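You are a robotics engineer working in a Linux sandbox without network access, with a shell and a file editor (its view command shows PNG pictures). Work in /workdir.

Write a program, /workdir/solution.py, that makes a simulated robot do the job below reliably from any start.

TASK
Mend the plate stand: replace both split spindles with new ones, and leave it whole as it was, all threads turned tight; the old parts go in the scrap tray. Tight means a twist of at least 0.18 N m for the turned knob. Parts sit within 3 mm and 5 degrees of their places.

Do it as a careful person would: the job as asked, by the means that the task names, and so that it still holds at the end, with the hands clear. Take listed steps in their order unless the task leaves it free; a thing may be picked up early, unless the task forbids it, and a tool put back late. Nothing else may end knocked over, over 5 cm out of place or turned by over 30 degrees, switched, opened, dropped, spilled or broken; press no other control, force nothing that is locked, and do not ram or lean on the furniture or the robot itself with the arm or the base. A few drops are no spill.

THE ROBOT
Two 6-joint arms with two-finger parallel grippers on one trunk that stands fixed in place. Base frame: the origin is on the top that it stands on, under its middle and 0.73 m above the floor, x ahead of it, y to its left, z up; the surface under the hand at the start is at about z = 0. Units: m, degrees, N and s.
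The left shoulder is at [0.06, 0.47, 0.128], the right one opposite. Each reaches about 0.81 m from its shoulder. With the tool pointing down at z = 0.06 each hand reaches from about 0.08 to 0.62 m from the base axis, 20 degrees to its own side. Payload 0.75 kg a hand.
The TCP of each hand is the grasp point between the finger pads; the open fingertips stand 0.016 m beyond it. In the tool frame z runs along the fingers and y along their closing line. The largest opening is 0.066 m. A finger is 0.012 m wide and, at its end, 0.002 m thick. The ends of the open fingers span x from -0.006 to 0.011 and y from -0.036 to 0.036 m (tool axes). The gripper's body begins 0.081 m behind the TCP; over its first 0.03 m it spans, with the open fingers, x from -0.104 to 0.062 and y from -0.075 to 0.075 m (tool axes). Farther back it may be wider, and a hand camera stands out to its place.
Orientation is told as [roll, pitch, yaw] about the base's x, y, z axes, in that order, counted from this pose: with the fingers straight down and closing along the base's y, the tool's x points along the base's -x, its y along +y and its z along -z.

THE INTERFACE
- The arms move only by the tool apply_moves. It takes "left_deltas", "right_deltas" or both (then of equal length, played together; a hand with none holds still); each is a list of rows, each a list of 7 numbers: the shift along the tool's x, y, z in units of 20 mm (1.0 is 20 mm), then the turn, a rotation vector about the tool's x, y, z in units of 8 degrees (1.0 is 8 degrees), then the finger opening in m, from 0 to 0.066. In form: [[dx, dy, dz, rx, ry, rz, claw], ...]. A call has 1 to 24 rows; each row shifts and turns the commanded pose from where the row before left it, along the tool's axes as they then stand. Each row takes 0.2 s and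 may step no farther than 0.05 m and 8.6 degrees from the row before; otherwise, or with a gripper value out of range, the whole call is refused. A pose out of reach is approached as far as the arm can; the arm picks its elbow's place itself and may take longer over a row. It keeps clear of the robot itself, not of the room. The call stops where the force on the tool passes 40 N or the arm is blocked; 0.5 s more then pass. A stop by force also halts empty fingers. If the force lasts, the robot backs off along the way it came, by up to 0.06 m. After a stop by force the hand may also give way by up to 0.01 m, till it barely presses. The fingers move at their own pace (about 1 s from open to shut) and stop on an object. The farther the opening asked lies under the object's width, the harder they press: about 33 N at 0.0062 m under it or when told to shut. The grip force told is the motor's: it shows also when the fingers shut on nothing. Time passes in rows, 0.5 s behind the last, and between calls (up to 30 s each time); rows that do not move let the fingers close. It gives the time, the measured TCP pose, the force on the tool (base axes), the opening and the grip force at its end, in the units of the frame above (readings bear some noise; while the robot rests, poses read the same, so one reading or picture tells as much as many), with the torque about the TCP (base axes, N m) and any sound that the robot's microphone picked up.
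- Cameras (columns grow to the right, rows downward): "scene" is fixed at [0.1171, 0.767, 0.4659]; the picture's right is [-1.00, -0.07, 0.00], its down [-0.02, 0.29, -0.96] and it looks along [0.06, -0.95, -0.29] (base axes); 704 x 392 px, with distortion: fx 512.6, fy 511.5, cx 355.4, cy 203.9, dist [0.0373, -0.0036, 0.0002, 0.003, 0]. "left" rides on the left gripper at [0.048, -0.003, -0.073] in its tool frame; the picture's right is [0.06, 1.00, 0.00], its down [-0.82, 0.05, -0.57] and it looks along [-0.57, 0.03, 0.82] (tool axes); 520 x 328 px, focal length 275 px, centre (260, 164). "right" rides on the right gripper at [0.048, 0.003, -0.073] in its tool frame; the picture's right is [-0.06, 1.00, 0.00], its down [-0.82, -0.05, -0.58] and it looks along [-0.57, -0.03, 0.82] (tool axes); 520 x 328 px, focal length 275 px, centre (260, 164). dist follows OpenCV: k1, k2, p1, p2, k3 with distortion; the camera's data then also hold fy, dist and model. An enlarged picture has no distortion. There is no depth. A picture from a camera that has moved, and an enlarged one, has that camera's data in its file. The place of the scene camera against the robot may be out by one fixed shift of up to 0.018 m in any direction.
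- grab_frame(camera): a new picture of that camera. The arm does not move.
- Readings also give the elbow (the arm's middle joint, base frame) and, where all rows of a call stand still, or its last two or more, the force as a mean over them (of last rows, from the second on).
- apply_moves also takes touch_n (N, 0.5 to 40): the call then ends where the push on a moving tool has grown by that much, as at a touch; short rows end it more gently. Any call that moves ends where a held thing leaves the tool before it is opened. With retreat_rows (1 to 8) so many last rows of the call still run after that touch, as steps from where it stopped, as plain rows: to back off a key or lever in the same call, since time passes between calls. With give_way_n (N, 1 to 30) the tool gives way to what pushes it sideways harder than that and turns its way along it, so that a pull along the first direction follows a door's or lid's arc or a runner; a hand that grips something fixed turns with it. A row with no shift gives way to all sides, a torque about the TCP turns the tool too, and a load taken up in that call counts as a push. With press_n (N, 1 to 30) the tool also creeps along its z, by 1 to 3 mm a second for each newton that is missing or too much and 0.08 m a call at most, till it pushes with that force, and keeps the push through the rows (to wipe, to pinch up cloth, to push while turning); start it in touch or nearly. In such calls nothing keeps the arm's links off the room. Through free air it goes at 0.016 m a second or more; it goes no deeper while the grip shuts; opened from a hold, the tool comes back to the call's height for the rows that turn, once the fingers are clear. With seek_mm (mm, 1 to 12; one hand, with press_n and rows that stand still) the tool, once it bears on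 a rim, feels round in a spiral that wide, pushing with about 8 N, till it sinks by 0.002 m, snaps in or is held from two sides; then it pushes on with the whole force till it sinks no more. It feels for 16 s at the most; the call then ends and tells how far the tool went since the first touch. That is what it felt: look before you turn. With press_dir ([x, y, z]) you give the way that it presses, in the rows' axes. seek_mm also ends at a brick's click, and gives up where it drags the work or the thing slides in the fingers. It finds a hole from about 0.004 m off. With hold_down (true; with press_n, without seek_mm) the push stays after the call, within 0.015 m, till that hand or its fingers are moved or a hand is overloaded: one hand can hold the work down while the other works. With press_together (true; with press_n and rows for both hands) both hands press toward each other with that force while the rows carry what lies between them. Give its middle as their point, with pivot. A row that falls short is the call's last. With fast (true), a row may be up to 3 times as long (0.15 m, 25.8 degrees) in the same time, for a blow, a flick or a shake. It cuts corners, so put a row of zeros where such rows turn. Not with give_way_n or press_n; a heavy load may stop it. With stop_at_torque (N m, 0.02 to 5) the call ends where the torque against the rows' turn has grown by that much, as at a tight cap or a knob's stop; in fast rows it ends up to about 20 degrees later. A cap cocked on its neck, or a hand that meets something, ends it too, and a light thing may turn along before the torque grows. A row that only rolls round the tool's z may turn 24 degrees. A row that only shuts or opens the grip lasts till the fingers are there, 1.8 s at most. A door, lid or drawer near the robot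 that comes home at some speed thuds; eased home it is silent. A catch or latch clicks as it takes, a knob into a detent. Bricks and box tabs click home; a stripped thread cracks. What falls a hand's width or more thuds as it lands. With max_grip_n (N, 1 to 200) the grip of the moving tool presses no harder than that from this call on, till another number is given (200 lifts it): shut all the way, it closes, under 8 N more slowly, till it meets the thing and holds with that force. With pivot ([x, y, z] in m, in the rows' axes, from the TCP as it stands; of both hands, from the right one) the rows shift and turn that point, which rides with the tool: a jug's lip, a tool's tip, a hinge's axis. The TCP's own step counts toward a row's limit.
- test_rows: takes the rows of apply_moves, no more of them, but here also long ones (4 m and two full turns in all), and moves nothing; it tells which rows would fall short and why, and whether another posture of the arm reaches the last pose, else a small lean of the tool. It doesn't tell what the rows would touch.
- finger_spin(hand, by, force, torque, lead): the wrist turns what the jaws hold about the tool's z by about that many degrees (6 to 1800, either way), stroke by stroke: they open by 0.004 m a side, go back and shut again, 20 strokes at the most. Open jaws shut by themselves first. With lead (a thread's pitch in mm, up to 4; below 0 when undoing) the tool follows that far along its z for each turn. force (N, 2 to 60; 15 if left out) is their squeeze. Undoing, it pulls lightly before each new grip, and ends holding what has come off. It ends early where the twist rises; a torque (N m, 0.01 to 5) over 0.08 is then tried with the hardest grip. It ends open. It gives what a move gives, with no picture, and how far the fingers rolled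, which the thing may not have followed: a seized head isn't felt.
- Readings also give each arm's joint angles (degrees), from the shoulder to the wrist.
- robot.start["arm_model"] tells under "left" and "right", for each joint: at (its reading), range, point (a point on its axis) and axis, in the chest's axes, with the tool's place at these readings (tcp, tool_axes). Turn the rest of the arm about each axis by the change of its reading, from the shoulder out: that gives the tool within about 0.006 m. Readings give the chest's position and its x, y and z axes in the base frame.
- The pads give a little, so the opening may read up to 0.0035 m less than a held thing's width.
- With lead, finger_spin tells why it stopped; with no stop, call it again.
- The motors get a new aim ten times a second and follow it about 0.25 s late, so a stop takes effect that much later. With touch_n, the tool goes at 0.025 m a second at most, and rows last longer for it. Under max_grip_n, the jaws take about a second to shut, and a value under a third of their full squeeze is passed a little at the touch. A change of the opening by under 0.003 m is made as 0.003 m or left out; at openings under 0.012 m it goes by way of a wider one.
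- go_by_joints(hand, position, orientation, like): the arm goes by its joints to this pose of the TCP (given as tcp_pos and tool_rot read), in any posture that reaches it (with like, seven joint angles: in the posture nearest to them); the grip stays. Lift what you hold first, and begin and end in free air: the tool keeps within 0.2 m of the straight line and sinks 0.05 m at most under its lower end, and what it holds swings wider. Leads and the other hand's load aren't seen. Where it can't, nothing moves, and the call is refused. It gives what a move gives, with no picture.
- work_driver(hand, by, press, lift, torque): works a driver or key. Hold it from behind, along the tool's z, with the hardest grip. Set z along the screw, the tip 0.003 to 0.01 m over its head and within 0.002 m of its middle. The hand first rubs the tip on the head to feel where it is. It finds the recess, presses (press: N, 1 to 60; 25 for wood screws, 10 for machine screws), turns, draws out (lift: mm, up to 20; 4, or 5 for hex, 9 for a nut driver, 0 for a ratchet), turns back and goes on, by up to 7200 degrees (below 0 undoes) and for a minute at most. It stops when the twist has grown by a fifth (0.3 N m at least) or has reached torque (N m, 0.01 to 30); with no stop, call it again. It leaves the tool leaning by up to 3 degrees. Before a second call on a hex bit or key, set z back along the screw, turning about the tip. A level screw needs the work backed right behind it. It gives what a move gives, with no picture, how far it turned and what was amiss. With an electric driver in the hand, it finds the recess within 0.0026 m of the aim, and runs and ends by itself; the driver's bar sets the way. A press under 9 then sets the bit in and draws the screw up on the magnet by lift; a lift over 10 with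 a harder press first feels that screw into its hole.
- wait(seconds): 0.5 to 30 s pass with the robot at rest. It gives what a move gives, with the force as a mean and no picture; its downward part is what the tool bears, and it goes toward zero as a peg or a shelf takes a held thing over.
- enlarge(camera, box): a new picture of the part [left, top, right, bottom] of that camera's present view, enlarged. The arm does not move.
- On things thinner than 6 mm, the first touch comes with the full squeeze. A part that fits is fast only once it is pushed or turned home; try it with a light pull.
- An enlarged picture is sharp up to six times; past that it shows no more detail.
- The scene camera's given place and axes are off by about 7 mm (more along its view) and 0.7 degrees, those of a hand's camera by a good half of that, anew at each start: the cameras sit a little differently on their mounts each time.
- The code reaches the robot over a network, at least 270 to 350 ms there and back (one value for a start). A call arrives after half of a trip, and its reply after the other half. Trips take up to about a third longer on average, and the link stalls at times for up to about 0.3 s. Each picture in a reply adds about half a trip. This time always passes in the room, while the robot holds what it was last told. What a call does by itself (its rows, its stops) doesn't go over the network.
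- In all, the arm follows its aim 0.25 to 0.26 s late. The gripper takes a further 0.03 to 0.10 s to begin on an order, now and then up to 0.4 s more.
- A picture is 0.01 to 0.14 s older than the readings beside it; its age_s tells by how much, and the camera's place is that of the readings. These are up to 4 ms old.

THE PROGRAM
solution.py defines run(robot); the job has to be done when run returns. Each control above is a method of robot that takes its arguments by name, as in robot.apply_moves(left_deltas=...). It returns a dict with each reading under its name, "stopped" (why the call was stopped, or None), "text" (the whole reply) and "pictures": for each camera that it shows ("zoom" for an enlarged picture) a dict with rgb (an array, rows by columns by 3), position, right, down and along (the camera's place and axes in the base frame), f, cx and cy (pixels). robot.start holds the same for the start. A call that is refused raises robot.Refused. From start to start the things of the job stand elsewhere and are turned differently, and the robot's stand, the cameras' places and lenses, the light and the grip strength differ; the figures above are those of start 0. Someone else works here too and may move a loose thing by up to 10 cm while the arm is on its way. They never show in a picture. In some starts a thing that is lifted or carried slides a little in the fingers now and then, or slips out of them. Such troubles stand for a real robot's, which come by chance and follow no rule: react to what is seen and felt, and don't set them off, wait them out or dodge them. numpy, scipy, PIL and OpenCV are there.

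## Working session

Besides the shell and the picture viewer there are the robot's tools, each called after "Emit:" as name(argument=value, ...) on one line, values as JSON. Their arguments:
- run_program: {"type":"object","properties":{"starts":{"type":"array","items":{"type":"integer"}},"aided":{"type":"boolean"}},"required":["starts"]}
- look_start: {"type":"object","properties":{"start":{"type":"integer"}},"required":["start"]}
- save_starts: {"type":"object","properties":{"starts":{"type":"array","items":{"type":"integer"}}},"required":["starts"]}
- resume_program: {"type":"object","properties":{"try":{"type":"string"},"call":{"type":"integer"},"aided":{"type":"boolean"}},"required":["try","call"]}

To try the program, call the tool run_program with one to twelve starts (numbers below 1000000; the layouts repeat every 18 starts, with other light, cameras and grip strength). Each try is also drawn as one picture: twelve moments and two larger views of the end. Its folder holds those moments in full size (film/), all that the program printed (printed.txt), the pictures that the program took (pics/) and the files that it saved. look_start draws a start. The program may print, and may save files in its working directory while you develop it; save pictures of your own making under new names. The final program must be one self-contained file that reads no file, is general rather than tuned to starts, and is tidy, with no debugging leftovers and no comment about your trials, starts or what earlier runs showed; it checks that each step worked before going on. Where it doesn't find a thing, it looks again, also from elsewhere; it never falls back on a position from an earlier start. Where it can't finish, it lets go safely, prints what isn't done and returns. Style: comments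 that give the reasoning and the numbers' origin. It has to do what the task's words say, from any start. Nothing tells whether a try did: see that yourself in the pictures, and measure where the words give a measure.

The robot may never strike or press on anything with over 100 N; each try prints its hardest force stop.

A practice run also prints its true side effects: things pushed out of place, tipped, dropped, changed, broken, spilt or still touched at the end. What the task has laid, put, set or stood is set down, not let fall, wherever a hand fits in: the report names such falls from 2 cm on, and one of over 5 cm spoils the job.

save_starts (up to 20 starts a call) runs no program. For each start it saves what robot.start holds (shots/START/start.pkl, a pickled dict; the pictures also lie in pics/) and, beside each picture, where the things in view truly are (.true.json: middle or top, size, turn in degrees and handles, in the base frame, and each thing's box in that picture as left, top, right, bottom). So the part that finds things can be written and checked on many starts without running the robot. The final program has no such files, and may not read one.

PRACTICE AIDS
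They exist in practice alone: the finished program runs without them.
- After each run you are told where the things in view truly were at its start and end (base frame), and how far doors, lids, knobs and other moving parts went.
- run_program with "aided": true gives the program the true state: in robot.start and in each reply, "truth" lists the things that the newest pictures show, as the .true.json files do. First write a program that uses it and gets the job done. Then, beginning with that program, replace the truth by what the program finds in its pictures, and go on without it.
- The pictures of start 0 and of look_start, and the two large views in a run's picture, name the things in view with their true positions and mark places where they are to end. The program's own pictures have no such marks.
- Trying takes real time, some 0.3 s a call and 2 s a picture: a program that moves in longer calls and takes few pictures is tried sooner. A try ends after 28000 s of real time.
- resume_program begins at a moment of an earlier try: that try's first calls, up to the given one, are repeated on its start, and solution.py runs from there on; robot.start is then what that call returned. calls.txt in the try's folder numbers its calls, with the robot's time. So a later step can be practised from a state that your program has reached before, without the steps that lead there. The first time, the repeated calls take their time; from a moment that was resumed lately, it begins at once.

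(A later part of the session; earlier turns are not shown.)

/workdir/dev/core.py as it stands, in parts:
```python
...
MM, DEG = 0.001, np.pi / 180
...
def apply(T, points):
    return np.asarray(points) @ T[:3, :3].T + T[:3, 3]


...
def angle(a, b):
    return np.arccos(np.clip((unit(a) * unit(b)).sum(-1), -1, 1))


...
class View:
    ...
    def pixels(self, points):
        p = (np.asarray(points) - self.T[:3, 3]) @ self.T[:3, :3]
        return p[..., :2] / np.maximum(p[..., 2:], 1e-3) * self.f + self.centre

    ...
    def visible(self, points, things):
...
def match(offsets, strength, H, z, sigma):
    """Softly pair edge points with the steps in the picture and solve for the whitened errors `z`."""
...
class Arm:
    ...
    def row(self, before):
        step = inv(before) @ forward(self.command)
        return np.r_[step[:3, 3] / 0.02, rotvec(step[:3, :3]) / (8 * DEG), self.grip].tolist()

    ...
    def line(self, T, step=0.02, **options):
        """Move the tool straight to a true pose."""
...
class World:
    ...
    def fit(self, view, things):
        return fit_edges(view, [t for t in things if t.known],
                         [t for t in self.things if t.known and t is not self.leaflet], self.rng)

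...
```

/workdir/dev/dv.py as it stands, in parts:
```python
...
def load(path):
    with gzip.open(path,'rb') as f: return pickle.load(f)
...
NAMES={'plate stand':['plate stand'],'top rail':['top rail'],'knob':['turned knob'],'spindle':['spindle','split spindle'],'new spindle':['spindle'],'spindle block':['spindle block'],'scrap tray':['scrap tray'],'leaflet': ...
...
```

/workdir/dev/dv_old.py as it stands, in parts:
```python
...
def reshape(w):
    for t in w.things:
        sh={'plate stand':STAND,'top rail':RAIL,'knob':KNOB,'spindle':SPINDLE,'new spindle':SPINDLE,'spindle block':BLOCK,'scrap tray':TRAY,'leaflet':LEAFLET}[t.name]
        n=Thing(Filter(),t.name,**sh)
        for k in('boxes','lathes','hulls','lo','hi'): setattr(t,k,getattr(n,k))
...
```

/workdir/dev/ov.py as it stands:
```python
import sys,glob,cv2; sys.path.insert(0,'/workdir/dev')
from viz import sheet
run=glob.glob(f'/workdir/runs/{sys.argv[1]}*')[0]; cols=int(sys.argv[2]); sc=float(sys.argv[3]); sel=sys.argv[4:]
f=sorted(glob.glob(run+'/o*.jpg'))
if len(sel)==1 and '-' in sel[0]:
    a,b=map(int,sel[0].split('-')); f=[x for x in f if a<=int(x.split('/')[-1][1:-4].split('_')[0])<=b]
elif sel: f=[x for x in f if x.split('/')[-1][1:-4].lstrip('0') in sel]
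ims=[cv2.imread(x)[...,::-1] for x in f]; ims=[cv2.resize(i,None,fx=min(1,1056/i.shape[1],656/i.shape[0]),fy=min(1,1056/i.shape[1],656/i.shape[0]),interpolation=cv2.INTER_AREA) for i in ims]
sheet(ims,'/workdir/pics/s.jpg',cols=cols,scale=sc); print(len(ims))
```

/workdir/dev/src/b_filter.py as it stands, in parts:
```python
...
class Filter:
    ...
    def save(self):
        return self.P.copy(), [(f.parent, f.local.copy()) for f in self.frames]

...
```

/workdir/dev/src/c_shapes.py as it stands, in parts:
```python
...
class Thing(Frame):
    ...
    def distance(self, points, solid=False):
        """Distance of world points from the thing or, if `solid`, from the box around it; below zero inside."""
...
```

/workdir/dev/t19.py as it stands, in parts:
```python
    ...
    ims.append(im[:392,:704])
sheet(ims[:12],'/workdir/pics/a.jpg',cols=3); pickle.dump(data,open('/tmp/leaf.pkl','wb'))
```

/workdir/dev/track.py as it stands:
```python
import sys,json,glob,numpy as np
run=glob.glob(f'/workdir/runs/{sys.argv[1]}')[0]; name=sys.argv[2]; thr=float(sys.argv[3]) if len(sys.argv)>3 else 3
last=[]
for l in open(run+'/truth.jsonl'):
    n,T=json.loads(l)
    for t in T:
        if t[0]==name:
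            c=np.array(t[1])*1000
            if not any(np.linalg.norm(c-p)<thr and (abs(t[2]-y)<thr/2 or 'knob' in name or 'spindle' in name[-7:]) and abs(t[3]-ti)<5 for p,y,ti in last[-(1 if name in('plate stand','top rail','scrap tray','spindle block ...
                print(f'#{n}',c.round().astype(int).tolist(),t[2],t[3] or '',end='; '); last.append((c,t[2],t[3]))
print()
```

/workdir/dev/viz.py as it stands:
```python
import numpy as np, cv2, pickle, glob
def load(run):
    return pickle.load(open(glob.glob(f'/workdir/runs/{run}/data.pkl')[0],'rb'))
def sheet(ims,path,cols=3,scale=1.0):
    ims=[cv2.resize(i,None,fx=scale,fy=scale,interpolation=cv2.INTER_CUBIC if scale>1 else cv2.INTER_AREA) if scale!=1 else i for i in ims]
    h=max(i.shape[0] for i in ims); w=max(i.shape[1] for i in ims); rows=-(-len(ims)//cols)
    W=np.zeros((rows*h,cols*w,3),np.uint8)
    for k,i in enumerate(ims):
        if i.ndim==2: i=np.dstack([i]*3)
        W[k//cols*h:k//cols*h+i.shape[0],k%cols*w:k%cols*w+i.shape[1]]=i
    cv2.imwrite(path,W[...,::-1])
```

View /workdir/pics/s.jpg

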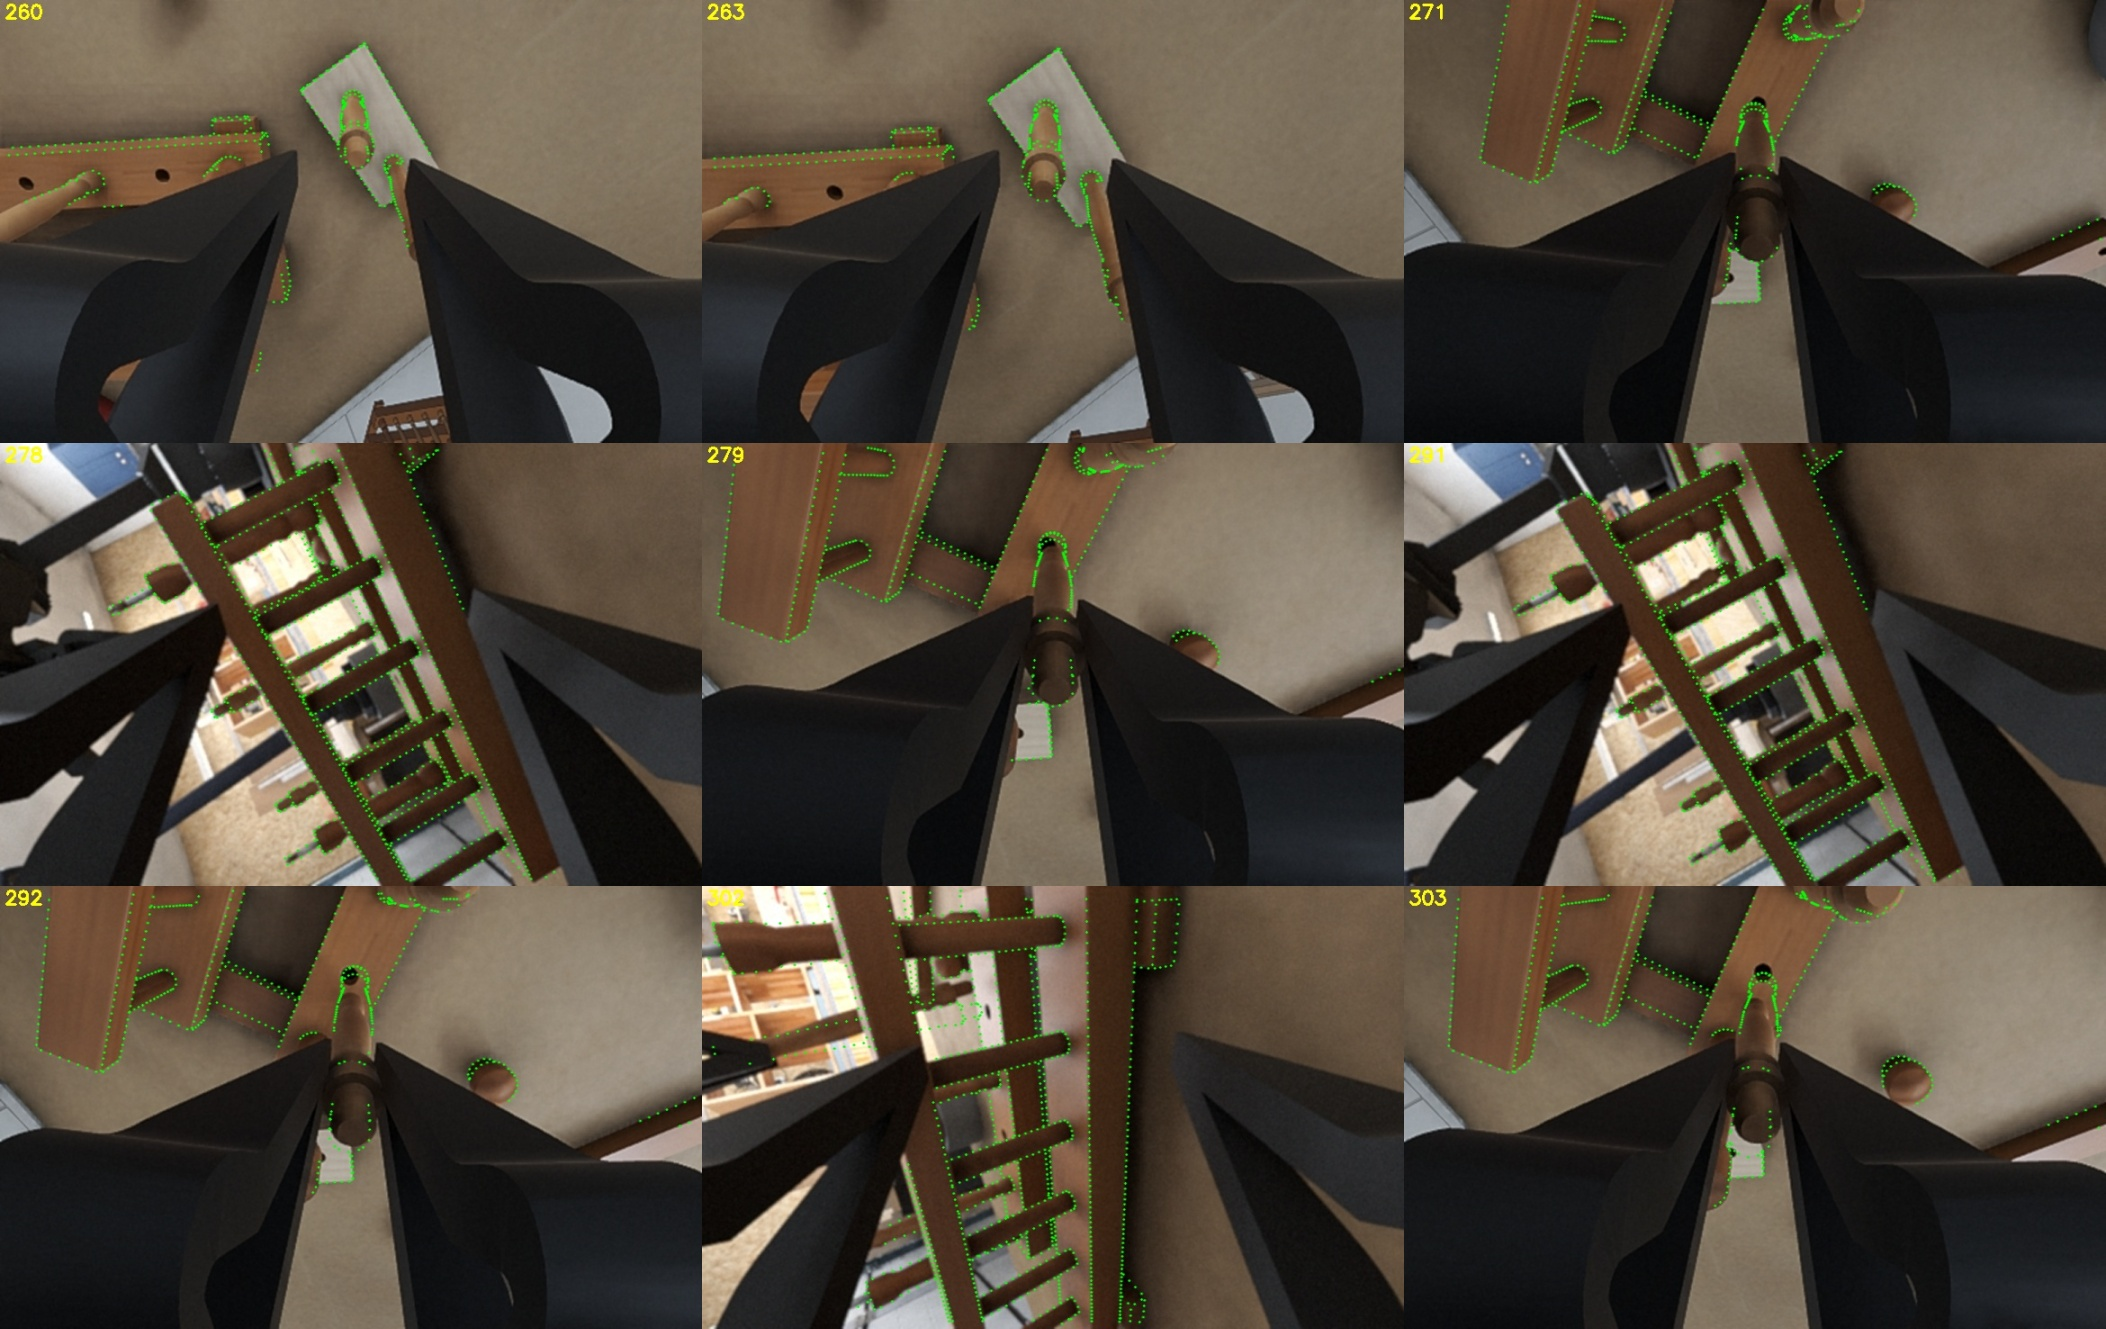

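```bash
cd /workdir; cat > dev/stat.py.txt <<'E'
E
rm dev/stat.py.txt; cat > dev/lands.py <<'E'
import sys,glob,re
for d in sorted(glob.glob(f'/workdir/runs/{sys.argv[1]}*')):
    out=[];cur=None
    for l in open(d+'/log.txt'):
        m=re.match(r'#\d+ STEP (\d+) (\w+)',l)
        if m: cur=[m.group(2)[:3],0,0,'']; out.append(cur)
        if cur is None: continue
        if ' land ' in l: cur[1]+=1
        if ' push ' in l: cur[2]+=1
        m=re.search(r'seated after (\d+)',l)
        if m: cur[3]+=' s'+m.group(1)
        if ' twist ' in l: cur[3]+='.'
    print(d[-8:],' | '.join(f'{a} {b}+{c}{e}' for a,b,c,e in out if b))
E
python3 dev/lands.py 040; grep -h -A22 'seated after' runs/040_start100/log.txt | grep -E 'twist|seated' | cut -c1-120 | awk '{printf "%s; ", $0} END {print ""}'; grep -h "stopped in\|short" runs/040*/log.txt | sed 's/.*\[.stopped/stopped/' | sed 's/[0-9]\+/N/g' | sort | uniq -c | cut -c1-220
```

```text
start100 ins 1+1 | ins 2+1 | rep 2+3 | scr 1+0 s8..... | scr 1+0 s8..
start101 ins 1+1 | ins 2+1 | rep 1+5 | scr 4+0 s8. | scr 2+0 s8....
start102 ins 1+1 | ins 2+2
start103 ins 1+1 | ins 1+1 | rep 1+5 | scr 2+0 s8.. | scr 1+0 s8..
start104 ins 9+0
start105 ins 1+1 | ins 1+2 | rep 2+4 | scr 2+0 s8. | scr 1+0 s8.
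start106 ins 1+1 | ins 3+1 | rep 3+4 | scr 1+0 s8...... | scr 1+0 s8.
start107 ins 1+1 | ins 1+2 | rep 1+4 | scr 1+0 s8. | scr 1+0 s8......
start109 ins 1+1 | ins 1+1 | rep 1+4 | scr 1+0 s8. | scr 1+0 s8.....
start110 ins 1+1 | ins 1+2 | rep 1+4 | scr 2+1 s8. | scr 1+0 s8...
start111 ins 8+2 | ins 1+1
start113 ins 1+1 | ins 1+1 | rep 2+8 | scr 1+0 s8. | scr 1+0 s8....
#512 seated after 8 [0.1  0.09 0.12 0.05 0.12 0.12 0.09 0.28]; #514 twist 0.29; #515 twist 0.25; #516 twist 0.12; #517 twist 0.24; #518 twist 0.54; #625 seated after 8 [0.09 0.14 0.14 0.09 0.14 0.1  0.03 0.11]; #627 twist 0.23; #628 twist 0.4; 
      1 stopped in row N (left hand): the held thing left the tool; the commanded pose is now the measured one']
     10 stopped in row N (left hand): the torque grew by the amount asked; the commanded pose is now the measured one']
      8 stopped in row N (right hand): the torque grew by the amount asked; the commanded pose is now the measured one']
```

```bash
cd /workdir; for s in 100 101 103 105 106 107 109 110 113; do echo $s; python3 dev/track.py 040_start$s 'plate stand' 4; grep STEP runs/040_start$s/log.txt | awk '{printf "%s ", $1} END {print ""}'; done
```

```text
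100
#1 [295, -36, 94] -127.0 ; #458 [294, -32, 94] -126.0 ; #472 [295, -28, 94] -126.0 ; #492 [296, -24, 94] -125.0 ; #577 [294, -20, 94] -124.0 ; 
#17 #103 #177 #199 #219 #239 #281 #340 #407 #522 
101
#1 [337, -37, 94] -118.0 ; #121 [335, -36, 94] -116.0 ; #529 [335, -32, 94] -116.0 ; 
#17 #102 #178 #204 #227 #247 #292 #351 #421 #558 
103
#1 [240, -37, 94] -99.0 ; #130 [237, -40, 94] -98.0 ; 
#17 #93 #172 #193 #213 #233 #278 #322 #380 #490 
105
#1 [242, -32, 94] -120.0 ; #32 [251, -29, 94] -116.0 ; #48 [258, -28, 94] -113.0 ; 
#17 #135 #212 #233 #254 #275 #321 #369 #444 #556 
106
#1 [203, -75, 94] -93.0 ; #32 [205, -76, 94] -96.0 ; #157 [202, -79, 94] -95.0 ; #446 [209, -82, 94] -99.0 ; #519 [208, -78, 94] -99.0 ; 
#17 #109 #188 #209 #230 #249 #286 #354 #432 #557 
107
#1 [209, -77, 94] -82.0 ; #30 [217, -75, 94] -87.0 ; #156 [217, -78, 94] -89.0 ; #481 [218, -73, 94] -90.0 ; #553 [219, -78, 94] -92.0 ; #587 [220, -82, 94] -93.0 ; 
#17 #110 #185 #210 #235 #255 #292 #341 #392 #498 
109
#1 [205, -39, 94] -61.0 ; #34 [229, -25, 94] -75.0 ; #54 [233, -24, 94] -78.0 ; #70 [236, -22, 94] -80.0 ; #168 [233, -25, 94] -80.0 ; 
#17 #147 #229 #251 #271 #291 #338 #384 #439 #540 
110
#1 [256, -42, 94] -100.0 ; #68 [259, -38, 94] -98.0 ; 
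#19 #98 #175 #201 #225 #244 #289 #331 #387 #506 
113
#1 [266, 159, 94] 113.0 ; #45 [265, 162, 94] 115.0 ; #65 [265, 167, 94] 116.0 ; #116 [264, 171, 94] 116.0 ; #512 [268, 174, 94] 117.0 ; 
#17 #102 #179 #200 #221 #241 #282 #324 #428 #535 
```

```bash
cd /workdir/dev; cat > held.py <<'E'
from dv import *
import sys
for d in sorted(glob.glob(f'/workdir/runs/{sys.argv[1]}*')):
    T={}
    for l in open(d+'/truth.jsonl'): n,t=json.loads(l); T[n]=t
    print(d[-8:],end=' '); last=None
    for f in sorted(glob.glob(d+'/v*.gz')):
        w,n,m=load(f)
        for a in w.arms:
            if a.held:
                c=[t for t in T.get(n,[]) if t[0] in NAMES[a.held.name]]
                if not c: continue
                t=min(c,key=lambda t:np.linalg.norm(a.held.middle-t[1])); e=(t[1]-a.held.middle)*1000
                if np.linalg.norm(e)>60: continue
                if a.held is not last or len(sys.argv)>2: print(f"| #{n} {a.held.name[:5]}",e.round().astype(int).tolist(),t[3],f'{angle(a.held.T[:3,2],Z)/DEG:.0f} g{a.gap*1000:.1f} {a.squeeze:.0f}N',end=' ')
                last=a.held
    print()
E
python3 held.py 040 2>&1 | cut -c1-700
```

```text
start100 | #94 knob [0, -1, -1] 1 0 g26.5 33N | #97 knob [0, 0, -1] 1 0 g26.5 34N | #167 knob [0, 1, -1] 1 1 g26.5 33N | #171 knob [2, 1, -1] 1 0 g26.5 33N | #193 top r [2, 8, 0] 1 0 g25.4 33N | #216 spind [2, 4, 1] 78 77 g11.3 33N | #236 spind [2, 4, 2] 78 77 g11.7 33N | #258 new s [0, 0, 1] 1 0 g11.7 34N | #265 new s [-1, 0, -2] 1 0 g11.7 33N | #266 new s [0, 1, -1] 1 1 g11.7 33N | #274 new s [0, 1, 0] 0 0 g11.7 32N | #275 new s [0, 1, 0] 0 0 g11.7 32N | #278 new s [0, 1, -1] 0 0 g11.7 33N | #279 new s [1, 1, 0] 0 0 g11.7 33N | #299 new s [-1, 0, 0] 0 0 g11.7 33N | #305 new s [0, 1, 0] 0 0 g11.7 33N | #306 new s [1, 0, 0] 0 0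 g11.7 33N | #320 new s [2, 0, 0] 0 0 g11.7 33N | #321 new s [2, 
start101 | #91 knob [0, 0, -2] 1 1 g26.6 33N | #96 knob [0, 0, -1] 1 1 g26.6 33N | #167 knob [-1, -1, -2] 1 1 g26.6 33N | #172 knob [-3, 0, -2] 1 1 g26.6 33N | #198 top r [0, 1, 1] 0 0 g25.2 34N | #224 spind [2, 2, -1] 73 77 g11.6 33N | #244 spind [0, 1, 0] 77 77 g11.5 33N | #266 new s [-1, -1, 1] 0 0 g11.6 33N | #273 new s [0, 0, -1] 0 0 g11.6 33N | #274 new s [0, 0, 0] 0 0 g11.6 33N | #285 new s [0, -1, 0] 0 0 g11.6 33N | #286 new s [1, -1, 0] 0 0 g11.6 33N | #289 new s [0, 0, -1] 0 1 g11.6 33N | #290 new s [0, 0, 0] 0 0 g11.6 33N | #310 new s [-1, 0, 1] 1 0 g11.6 32N | #316 new s [0, -3, -1] 0 0 g11.6 33N | #317 new s [1, -1, 0] 0 0 g11.6 33N | #331 new s [0, -1, 0] 0 0 g11.6 33N | #332 n
start102 | #105 knob [0, 0, 1] 1 1 g26.6 33N | #108 knob [-2, -1, -1] 1 0 g26.6 33N | #180 knob [1, 0, -1] 1 0 g26.6 33N | #183 knob [2, 1, -1] 1 0 g26.6 33N | #209 top r [-2, -2, 2] 1 1 g25.3 33N | #232 spind [3, 2, -2] 77 76 g11.5 33N | #252 spind [3, 2, -1] 77 76 g11.5 33N | #274 new s [0, 0, 1] 1 0 g11.8 33N | #281 new s [1, 1, -2] 0 0 g11.8 33N | #282 new s [1, 0, -1] 0 1 g11.8 33N | #294 new s [1, 0, -1] 0 0 g11.8 33N | #295 new s [1, 0, -1] 0 0 g11.8 33N | #298 new s [0, 0, -1] 0 0 g11.8 33N | #299 new s [0, 0, 0] 0 0 g11.8 33N | #323 new s [0, -1, -1] 1 0 g11.5 33N | #329 new s [1, 0, 0] 1 1 g11.5 32N | #330 new s [1, 0, 0] 1 1 g11.5 32N | #343 new s [1, -1, 0] 1 0 g11.5 34N | #344 n
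start103 | #84 knob [0, 1, 0] 1 1 g26.6 33N | #87 knob [-1, 0, 0] 1 0 g26.6 33N | #162 knob [1, 0, 0] 1 0 g26.6 33N | #166 knob [-2, 0, 0] 1 0 g26.6 33N | #187 top r [-1, 3, 1] 1 0 g25.2 33N | #210 spind [0, 3, 0] 78 77 g11.6 33N | #230 spind [1, 2, 1] 78 77 g11.7 33N | #251 new s [0, 0, 1] 0 0 g11.7 33N | #258 new s [0, -1, -1] 1 1 g11.7 33N | #259 new s [0, -1, -1] 1 1 g11.7 33N | #271 new s [-1, -1, -1] 0 0 g11.7 33N | #272 new s [0, 0, -1] 0 1 g11.7 33N | #275 new s [-1, 0, -1] 1 0 g11.7 33N | #276 new s [-1, 0, -1] 1 0 g11.7 33N | #296 new s [-1, 0, 0] 0 0 g11.6 33N | #302 new s [0, -1, 0] 0 0 g11.6 33N | #303 new s [0, 1, 0] 0 0 g11.6 33N | #315 new s [0, 0, 0] 0 0 g11.6 33N | #316 new
start104 | #105 knob [-1, -1, 1] 0 0 g26.7 33N | #108 knob [0, 1, -1] 1 0 g26.7 33N | #179 knob [-4, 3, 0] 1 0 g26.7 33N | #182 knob [0, 0, 0] 0 1 g26.7 33N | #208 top r [2, 3, -2] 4 0 g25.2 32N | #232 spind [-4, 1, 0] 77 77 g11.7 33N | #251 spind [-3, 0, 0] 77 77 g11.4 33N | #271 new s [0, -1, 1] 1 0 g11.7 33N | #278 new s [0, 2, -1] 1 1 g11.7 33N | #279 new s [0, 5, 0] 1 2 g11.7 33N | #291 new s [0, 5, 2] 5 0 g11.7 33N | #292 new s [1, 7, 1] 5 2 g11.7 33N | #302 new s [1, 8, 1] 8 0 g11.7 33N | #303 new s [2, 6, 1] 8 1 g11.7 33N | #313 new s [2, 5, 1] 8 0 g11.7 33N | #314 new s [2, 3, 2] 8 2 g11.7 33N | #323 new s [0, 4, 1] 7 0 g11.7 33N | #324 new s [1, 5, 1] 7 2 g11.7 33N | #342 new s [1,
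start105 | #124 knob [0, -1, -1] 0 0 g26.6 33N | #129 knob [0, -1, -2] 1 0 g26.6 33N | #201 knob [1, -1, 0] 0 0 g26.6 33N | #206 knob [2, 2, -3] 0 0 g26.6 33N | #227 top r [-1, -2, 0] 0 0 g25.2 33N | #251 spind [2, 0, -2] 77 76 g11.4 33N | #272 spind [2, 1, -2] 77 76 g11.8 33N | #294 new s [1, -1, 1] 0 0 g11.8 33N | #301 new s [1, -1, 0] 1 1 g11.8 33N | #302 new s [1, -1, 0] 1 1 g11.8 33N | #314 new s [0, 0, 0] 0 0 g11.8 33N | #315 new s [0, -1, 0] 0 0 g11.8 33N | #318 new s [0, 0, 0] 0 0 g11.8 33N | #319 new s [1, -1, 1] 0 0 g11.8 33N | #339 new s [0, -1, 0] 1 0 g11.6 33N | #345 new s [0, -1, 0] 0 0 g11.6 32N | #346 new s [0, -1, 0] 0 0 g11.6 32N | #358 new s [0, 0, -1] 1 0 g11.6 33N | #359
start106 | #98 knob [1, 1, 0] 2 0 g26.5 33N | #103 knob [-1, 0, -1] 0 0 g26.5 32N | #178 knob [2, -2, 0] 0 1 g26.5 33N | #182 knob [0, -1, -2] 0 0 g26.5 33N | #203 top r [0, 1, 1] 1 1 g25.3 33N | #227 spind [-3, 3, -1] 78 77 g11.8 33N | #246 spind [-2, 2, -1] 77 77 g11.5 32N | #266 new s [-1, 0, 0] 0 0 g11.5 33N | #273 new s [1, -1, -1] 0 0 g11.5 33N | #274 new s [1, -1, -1] 0 0 g11.5 33N | #279 new s [0, -2, -1] 1 0 g11.5 33N | #280 new s [1, -1, 0] 1 0 g11.5 33N | #283 new s [0, -1, -1] 0 0 g11.5 33N | #284 new s [0, -1, -1] 0 0 g11.5 33N | #308 new s [1, -2, 0] 1 1 g11.5 33N | #315 new s [0, -1, 0] 1 0 g11.5 33N | #316 new s [-2, 0, 1] 1 2 g11.5 33N | #324 new s [-1, -2, 1] 1 0 g11.5 33N 
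start107 | #101 knob [-1, 0, 0] 1 0 g27.0 33N | #104 knob [-2, 0, -1] 1 0 g27.0 33N | #175 knob [2, -1, -1] 1 0 g26.6 33N | #179 knob [-3, 4, -3] 1 0 g26.6 33N | #204 top r [-2, 1, -1] 1 0 g25.3 32N | #232 spind [-2, 0, -1] 77 77 g11.2 33N | #252 spind [-1, -1, -2] 77 77 g11.2 33N | #271 new s [-1, 0, 1] 1 0 g11.6 33N | #278 new s [-2, 2, 1] 1 0 g11.6 33N | #279 new s [-2, 1, 1] 1 1 g11.6 33N | #285 new s [0, 0, 2] 1 0 g11.6 33N | #286 new s [0, 0, 1] 1 0 g11.6 33N | #289 new s [0, 1, 2] 1 0 g11.6 33N | #290 new s [0, 0, 2] 1 0 g11.6 33N | #311 new s [1, 0, 0] 1 0 g11.6 33N | #317 new s [0, -2, -1] 1 0 g11.6 33N | #318 new s [1, -1, -1] 1 1 g11.6 33N | #330 new s [0, -1, -2] 1 0 g11.6 33N | 
start109 | #137 knob [0, 0, -1] 1 1 g26.6 33N | #141 knob [-1, 2, -2] 0 1 g26.6 33N | #218 knob [1, -2, 0] 2 0 g26.6 33N | #223 knob [1, 4, -1] 1 0 g26.6 33N | #245 top r [1, 5, 0] 1 1 g25.2 32N | #268 spind [0, -3, 2] 77 77 g11.5 33N | #288 spind [-1, -1, -2] 77 77 g11.5 34N | #311 new s [-1, 1, -1] 0 1 g11.5 33N | #318 new s [0, 1, -2] 0 0 g11.5 33N | #319 new s [0, 0, -1] 0 1 g11.5 33N | #331 new s [0, 0, -1] 0 0 g11.5 33N | #332 new s [0, 1, 1] 0 0 g11.5 33N | #335 new s [0, 0, 0] 0 0 g11.5 33N | #336 new s [0, 0, 0] 0 1 g11.5 33N | #358 new s [0, 0, 0] 0 0 g11.5 33N | #364 new s [0, 1, -2] 0 0 g11.5 33N | #365 new s [-1, 0, -1] 0 0 g11.5 33N | #377 new s [0, 1, -2] 0 0 g11.5 33N | #378 
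start110 | #89 knob [-1, 1, 0] 1 1 g26.8 33N | #92 knob [0, 0, 0] 1 0 g26.8 33N | #166 knob [2, -2, 0] 0 0 g26.4 32N | #169 knob [-6, -1, -3] 0 0 g26.4 33N | #195 top r [-1, 1, 1] 0 1 g25.2 33N | #222 spind [-1, 2, -1] 78 78 g11.6 33N | #241 spind [-1, 0, -1] 78 77 g11.2 33N | #261 new s [4, -1, -1] 3 0 g8.8 33N | #269 new s [1, 0, 1] 3 0 g8.8 33N | #270 new s [1, 0, 0] 3 2 g8.8 33N | #282 new s [0, 0, -2] 1 0 g8.8 33N | #283 new s [-1, 0, -2] 1 1 g8.8 33N | #286 new s [0, 0, -2] 0 1 g8.8 33N | #287 new s [-1, 0, -1] 0 1 g8.8 33N | #307 new s [-1, 1, -1] 1 0 g11.6 33N | #313 new s [0, -4, -1] 0 0 g11.6 33N | #314 new s [0, -1, 0] 0 0 g11.6 33N | #320 new s [0, 0, 0] 0 0 g11.6 33N | #321 new 
start111 | #108 knob [-1, 1, 0] 1 0 g26.5 32N | #111 knob [-2, -1, -1] 1 0 g26.5 33N | #197 knob [0, 0, 0] 1 0 g26.5 33N | #201 knob [-4, 1, -1] 0 0 g26.5 33N | #227 top r [-2, 0, 1] 0 0 g25.3 34N | #250 spind [-6, 1, -1] 79 78 g11.5 32N | #271 spind [-4, 1, -1] 78 77 g11.2 33N | #291 new s [-1, 0, 0] 1 1 g11.5 34N | #298 new s [-1, 2, 1] 1 0 g11.5 33N | #299 new s [-2, 0, 1] 1 1 g11.5 33N | #307 new s [-1, 0, 0] 2 0 g11.5 33N | #308 new s [-1, -1, 0] 2 1 g11.5 33N | #326 new s [0, 1, 1] 1 0 g11.5 33N | #327 new s [-1, -1, 0] 1 2 g11.5 33N | #341 new s [1, -1, 0] 3 0 g11.5 33N | #342 new s [0, -3, 0] 3 1 g11.5 33N | #356 new s [1, -1, 0] 2 0 g11.5 33N | #357 new s [0, -1, 0] 2 1 g11.5 33N | 
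start113 | #93 knob [1, 0, 1] 2 0 g26.7 32N | #96 knob [0, -1, 0] 1 0 g26.7 33N | #170 knob [0, -2, 0] 0 1 g26.7 33N | #173 knob [-1, -2, -1] 1 0 g26.7 33N | #194 top r [0, -1, -1] 1 1 g25.3 32N | #218 spind [-1, -2, -1] 78 77 g11.5 32N | #238 spind [-1, -2, 0] 77 76 g10.7 34N | #261 new s [1, -1, 0] 1 1 g11.5 32N | #267 new s [2, -4, 0] 0 0 g11.5 33N | #268 new s [-1, -1, 0] 0 0 g11.5 33N | #275 new s [0, 0, -1] 0 0 g11.5 33N | #276 new s [-1, 0, -1] 0 0 g11.5 33N | #279 new s [0, 0, 0] 0 0 g11.5 33N | #280 new s [-1, 0, -1] 0 0 g11.5 33N | #301 new s [0, 0, 0] 0 1 g11.5 33N | #307 new s [0, 0, -1] 1 0 g11.5 33N | #308 new s [-1, -1, 0] 1 1 g11.5 33N | #317 new s [-1, -1, -1] 1 0 g11.5 33N 
```

```bash
cd /workdir/dev; cat > t21.py <<'E'
from dv import *
import sys
def inner(t,rng,n=300):
    p=rng.uniform(t.lo,t.hi,(6000,3)); T=t.T
    e=np.array([0,0,5.]); d=t.distance(apply(T,p)); return p[d<-.0025][:n]
rows=[]; rng=np.random.default_rng(0)
for d in sorted(glob.glob('/workdir/runs/040*')):
    fs=sorted(glob.glob(d+'/v*.gz'))
    for f in fs[:3]+fs[3::6]:
        w,n,m=load(f); v=m['view']; w.fit(v,[t for t in w.things if t is not w.leaflet])
        L=np.log(v.smooth); C=np.dstack([L[...,0]-L[...,1],L[...,1]-L[...,2],L.mean(2)])
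        def at(P): u=v.pixels(P).round().astype(int); return C[u[:,1],u[:,0]]
        g=np.mgrid[5:42,-40:41,0:1].reshape(3,-1).T*.01; g=g[v.visible(g,w.known)]
        if len(g)<50: continue
        tab=np.median(at(g),0)
        rows+=[(0,*x,*tab) for x in at(g[rng.integers(len(g),size=40)])-tab]
        for k,ts in enumerate(([w.stand,w.rail,*w.knobs],[w.row[1],w.row[3],*w.spares],[w.row[0],w.row[2]],[w.block],[w.tray],[w.leaflet]),1):
            for t in ts:
                if not t.known: continue
                p=inner(t,rng) if t not in(w.tray,w.leaflet) else rng.uniform(*t.edged[0],(100,3))*.9
                P=apply(t.T,p); P=P[v.visible(P,[o for o in w.known if o is not t])][:30]
                if len(P): rows+=[(k,*x,*tab) for x in at(P)-tab]
R=np.array(rows); np.save('/tmp/col.npy',R)
import matplotlib; matplotlib.use('Agg'); import matplotlib.pyplot as plt
fig,ax=plt.subplots(1,3,figsize=(20,7))
for k,c in enumerate(('y','tab:orange','g','k','b','r','c')):
    r=R[R[:,0]==k]; r=r[rng.permutation(len(r))[:2000]]
    ax[0].plot(r[:,1],r[:,2],'.',c=c,ms=2); ax[1].plot(r[:,1],r[:,3],'.',c=c,ms=2)
    print(k,len(r),np.percentile(r[:,1:4],[10,50,90],axis=0).T.ravel())
ax[2].plot(R[:,4],R[:,5],'.'); [a.grid() for a in ax]; plt.tight_layout(); plt.savefig('/workdir/pics/a.png',dpi=80)
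E
python3 t21.py
```

```text
Traceback (most recent call last):
  File "/workdir/dev/t21.py", line 24, in <module>
    import matplotlib; matplotlib.use('Agg'); import matplotlib.pyplot as plt
    ^^^^^^^^^^^^^^^^^
ModuleNotFoundError: No module named 'matplotlib'
```

```bash
cd /workdir/dev; cat > t22.py <<'E'
from dv import *
R=np.load('/tmp/col.npy'); rng=np.random.default_rng(0)
ims=[np.full((600,660,3),255,np.uint8) for _ in range(3)]
def px(a,b,sb=300): return (int(150+a*300),int(300-b*sb))
for im,sb in zip(ims,(300,150,300)):
    for x in np.arange(-.4,1.7,.2): cv2.line(im,px(x,-3),px(x,3),(220,220,220)); cv2.putText(im,f'{x:.1f}',(px(x,0)[0]-10,590),0,.4,(0,0,0))
    for y in np.arange(-2,2,.2): cv2.line(im,px(-1,y,sb),px(3,y,sb),(220,220,220)); cv2.putText(im,f'{y:.1f}',(2,px(0,y,sb)[1]),0,.4,(0,0,0))
for k,c in enumerate(((200,200,0),(255,120,0),(0,160,0),(0,0,0),(0,0,255),(255,0,0),(0,200,200))):
    r=R[R[:,0]==k]; r=r[rng.permutation(len(r))[:2000]]
    for x in r: cv2.circle(ims[0],px(x[1],x[2]),1,c); cv2.circle(ims[1],px(x[1],x[3],150),1,c)
    print(k,len(r),np.percentile(r[:,1:4],[10,50,90],axis=0).T.ravel())
for x in R[::20]: cv2.circle(ims[2],px(x[4],x[5]),1,(0,0,0))
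sheet(ims,'/workdir/pics/a.jpg')
E
python3 t22.py
```

```text
0 2000 [-0.03 -0.    0.05 -0.04 -0.    0.03 -0.42  0.    0.17]
1 2000 [ 0.14  0.23  0.29  0.04  0.15  0.22 -0.83 -0.34  0.02]
2 2000 [ 0.1   0.19  0.27  0.08  0.15  0.22 -0.88 -0.4   0.06]
3 2000 [-0.05  0.    0.14 -0.16 -0.07  0.08 -1.39 -0.86 -0.4 ]
4 2000 [-0.09 -0.05  0.06 -0.13 -0.09  0.02 -0.45  0.21  0.42]
5 2000 [ 0.21  0.64  0.78 -0.21 -0.17 -0.09 -1.19 -0.75 -0.42]
6 1508 [-0.17 -0.13  0.12 -0.23 -0.19 -0.01 -0.39  0.25  0.51]
```

View /workdir/pics/a.jpg

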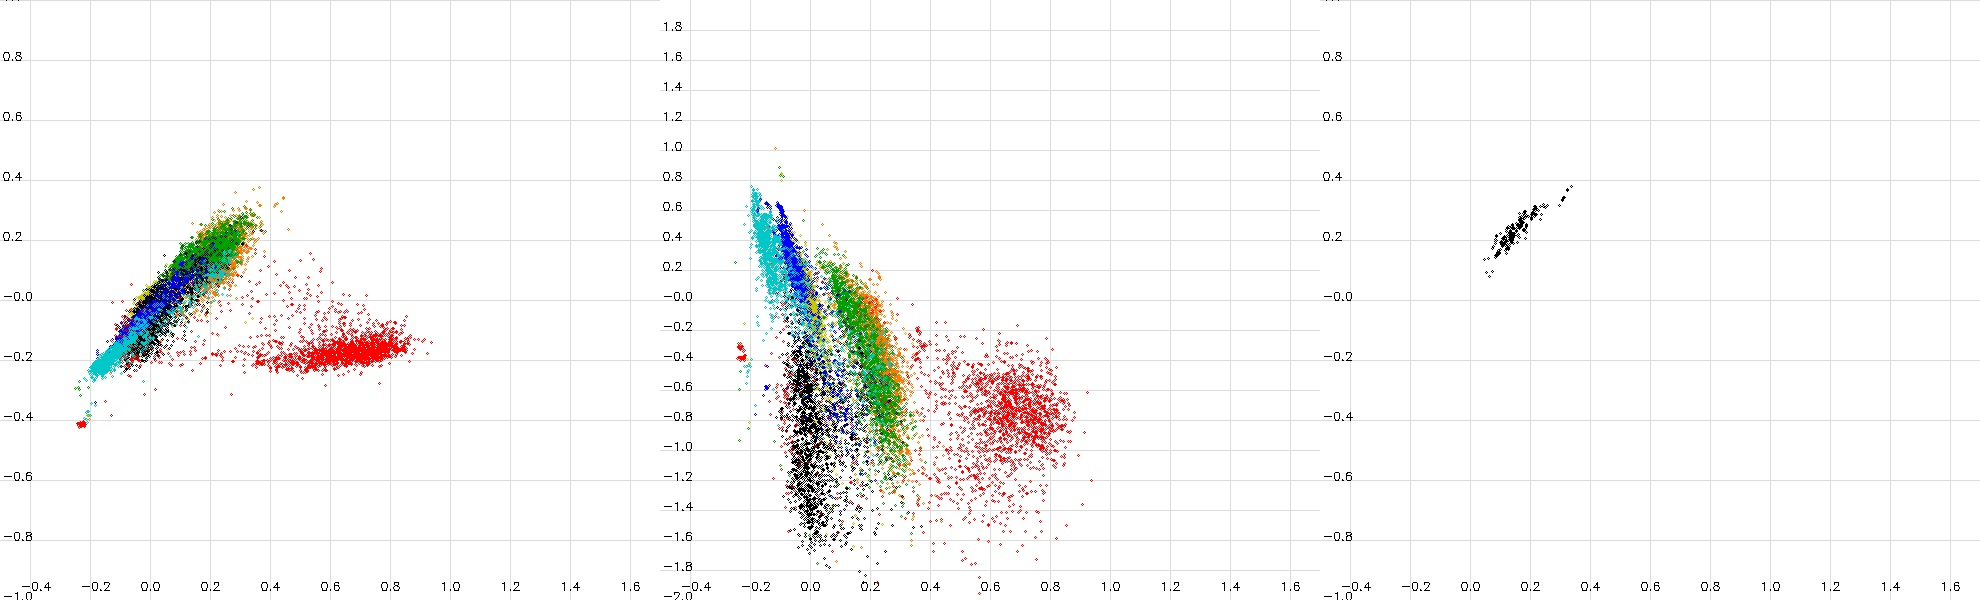

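```bash
cd /workdir; awk '/STEP 5/,/STEP 6/' runs/040_start111/log.txt | cut -c1-120; python3 dev/ov.py 040_start111 3 0.85 298 299 307 326 327 341 356 365 374
```

```text
#274 STEP 5 insert
#280 pic left sur 3.2 new spi:79/0.66
#283 pic left sur 1.9 new spi:96/0.63
#302 land 0 [-0.23  0.08 16.33] [-0.81 -2.47 13.93]
#303 down [-0.75 -2.95 13.99]
#317 land 1 [-0.66  0.92 15.17] [ 0.88  1.09 13.64]
#318 down [-0.23 -3.61 13.69]
#326 pic right sur 1.4 top rai:73/0.50
#327 pic left sur 3.0 new spi:79/0.63
#336 land 2 [-0.62  1.41 17.35] [-0.48 -0.34 14.07]
#337 down [-0.95 -3.83 13.92]
#341 pic right sur 2.4 top rai:72/0.47
#351 land 3 [ 0.45  0.47 17.21] [-0.35  1.2  14.67]
#352 down [-0.75 -1.78 14.57]
#356 pic right sur 1.2 top rai:72/0.46
#363 land 4 [ 0.28  1.1  17.04] [-0.45  0.54 14.48]
#364 down [-0.98 -4.34 14.54]
#381 land 5 [ 0.58  0.05 17.19] [-0.12  0.28 13.85]
#382 down [-0.69 -1.95 13.03]
#396 land 6 [-0.27  1.09 17.  ] [ 0.53  1.44 13.  ]
#397 down [ 0.03 -2.15 13.02]
#408 land 7 [ 0.01  1.15 16.25] [ 1.1   1.83 13.42]
#409 down [0.24 0.71 9.24]
#412 seen [0.64 0.84 8.53]
#416 push [ 0.94 -0.18  4.82] False
#420 push [-0.42  0.84  1.88] False
#422 STEP 6 insert
7
```

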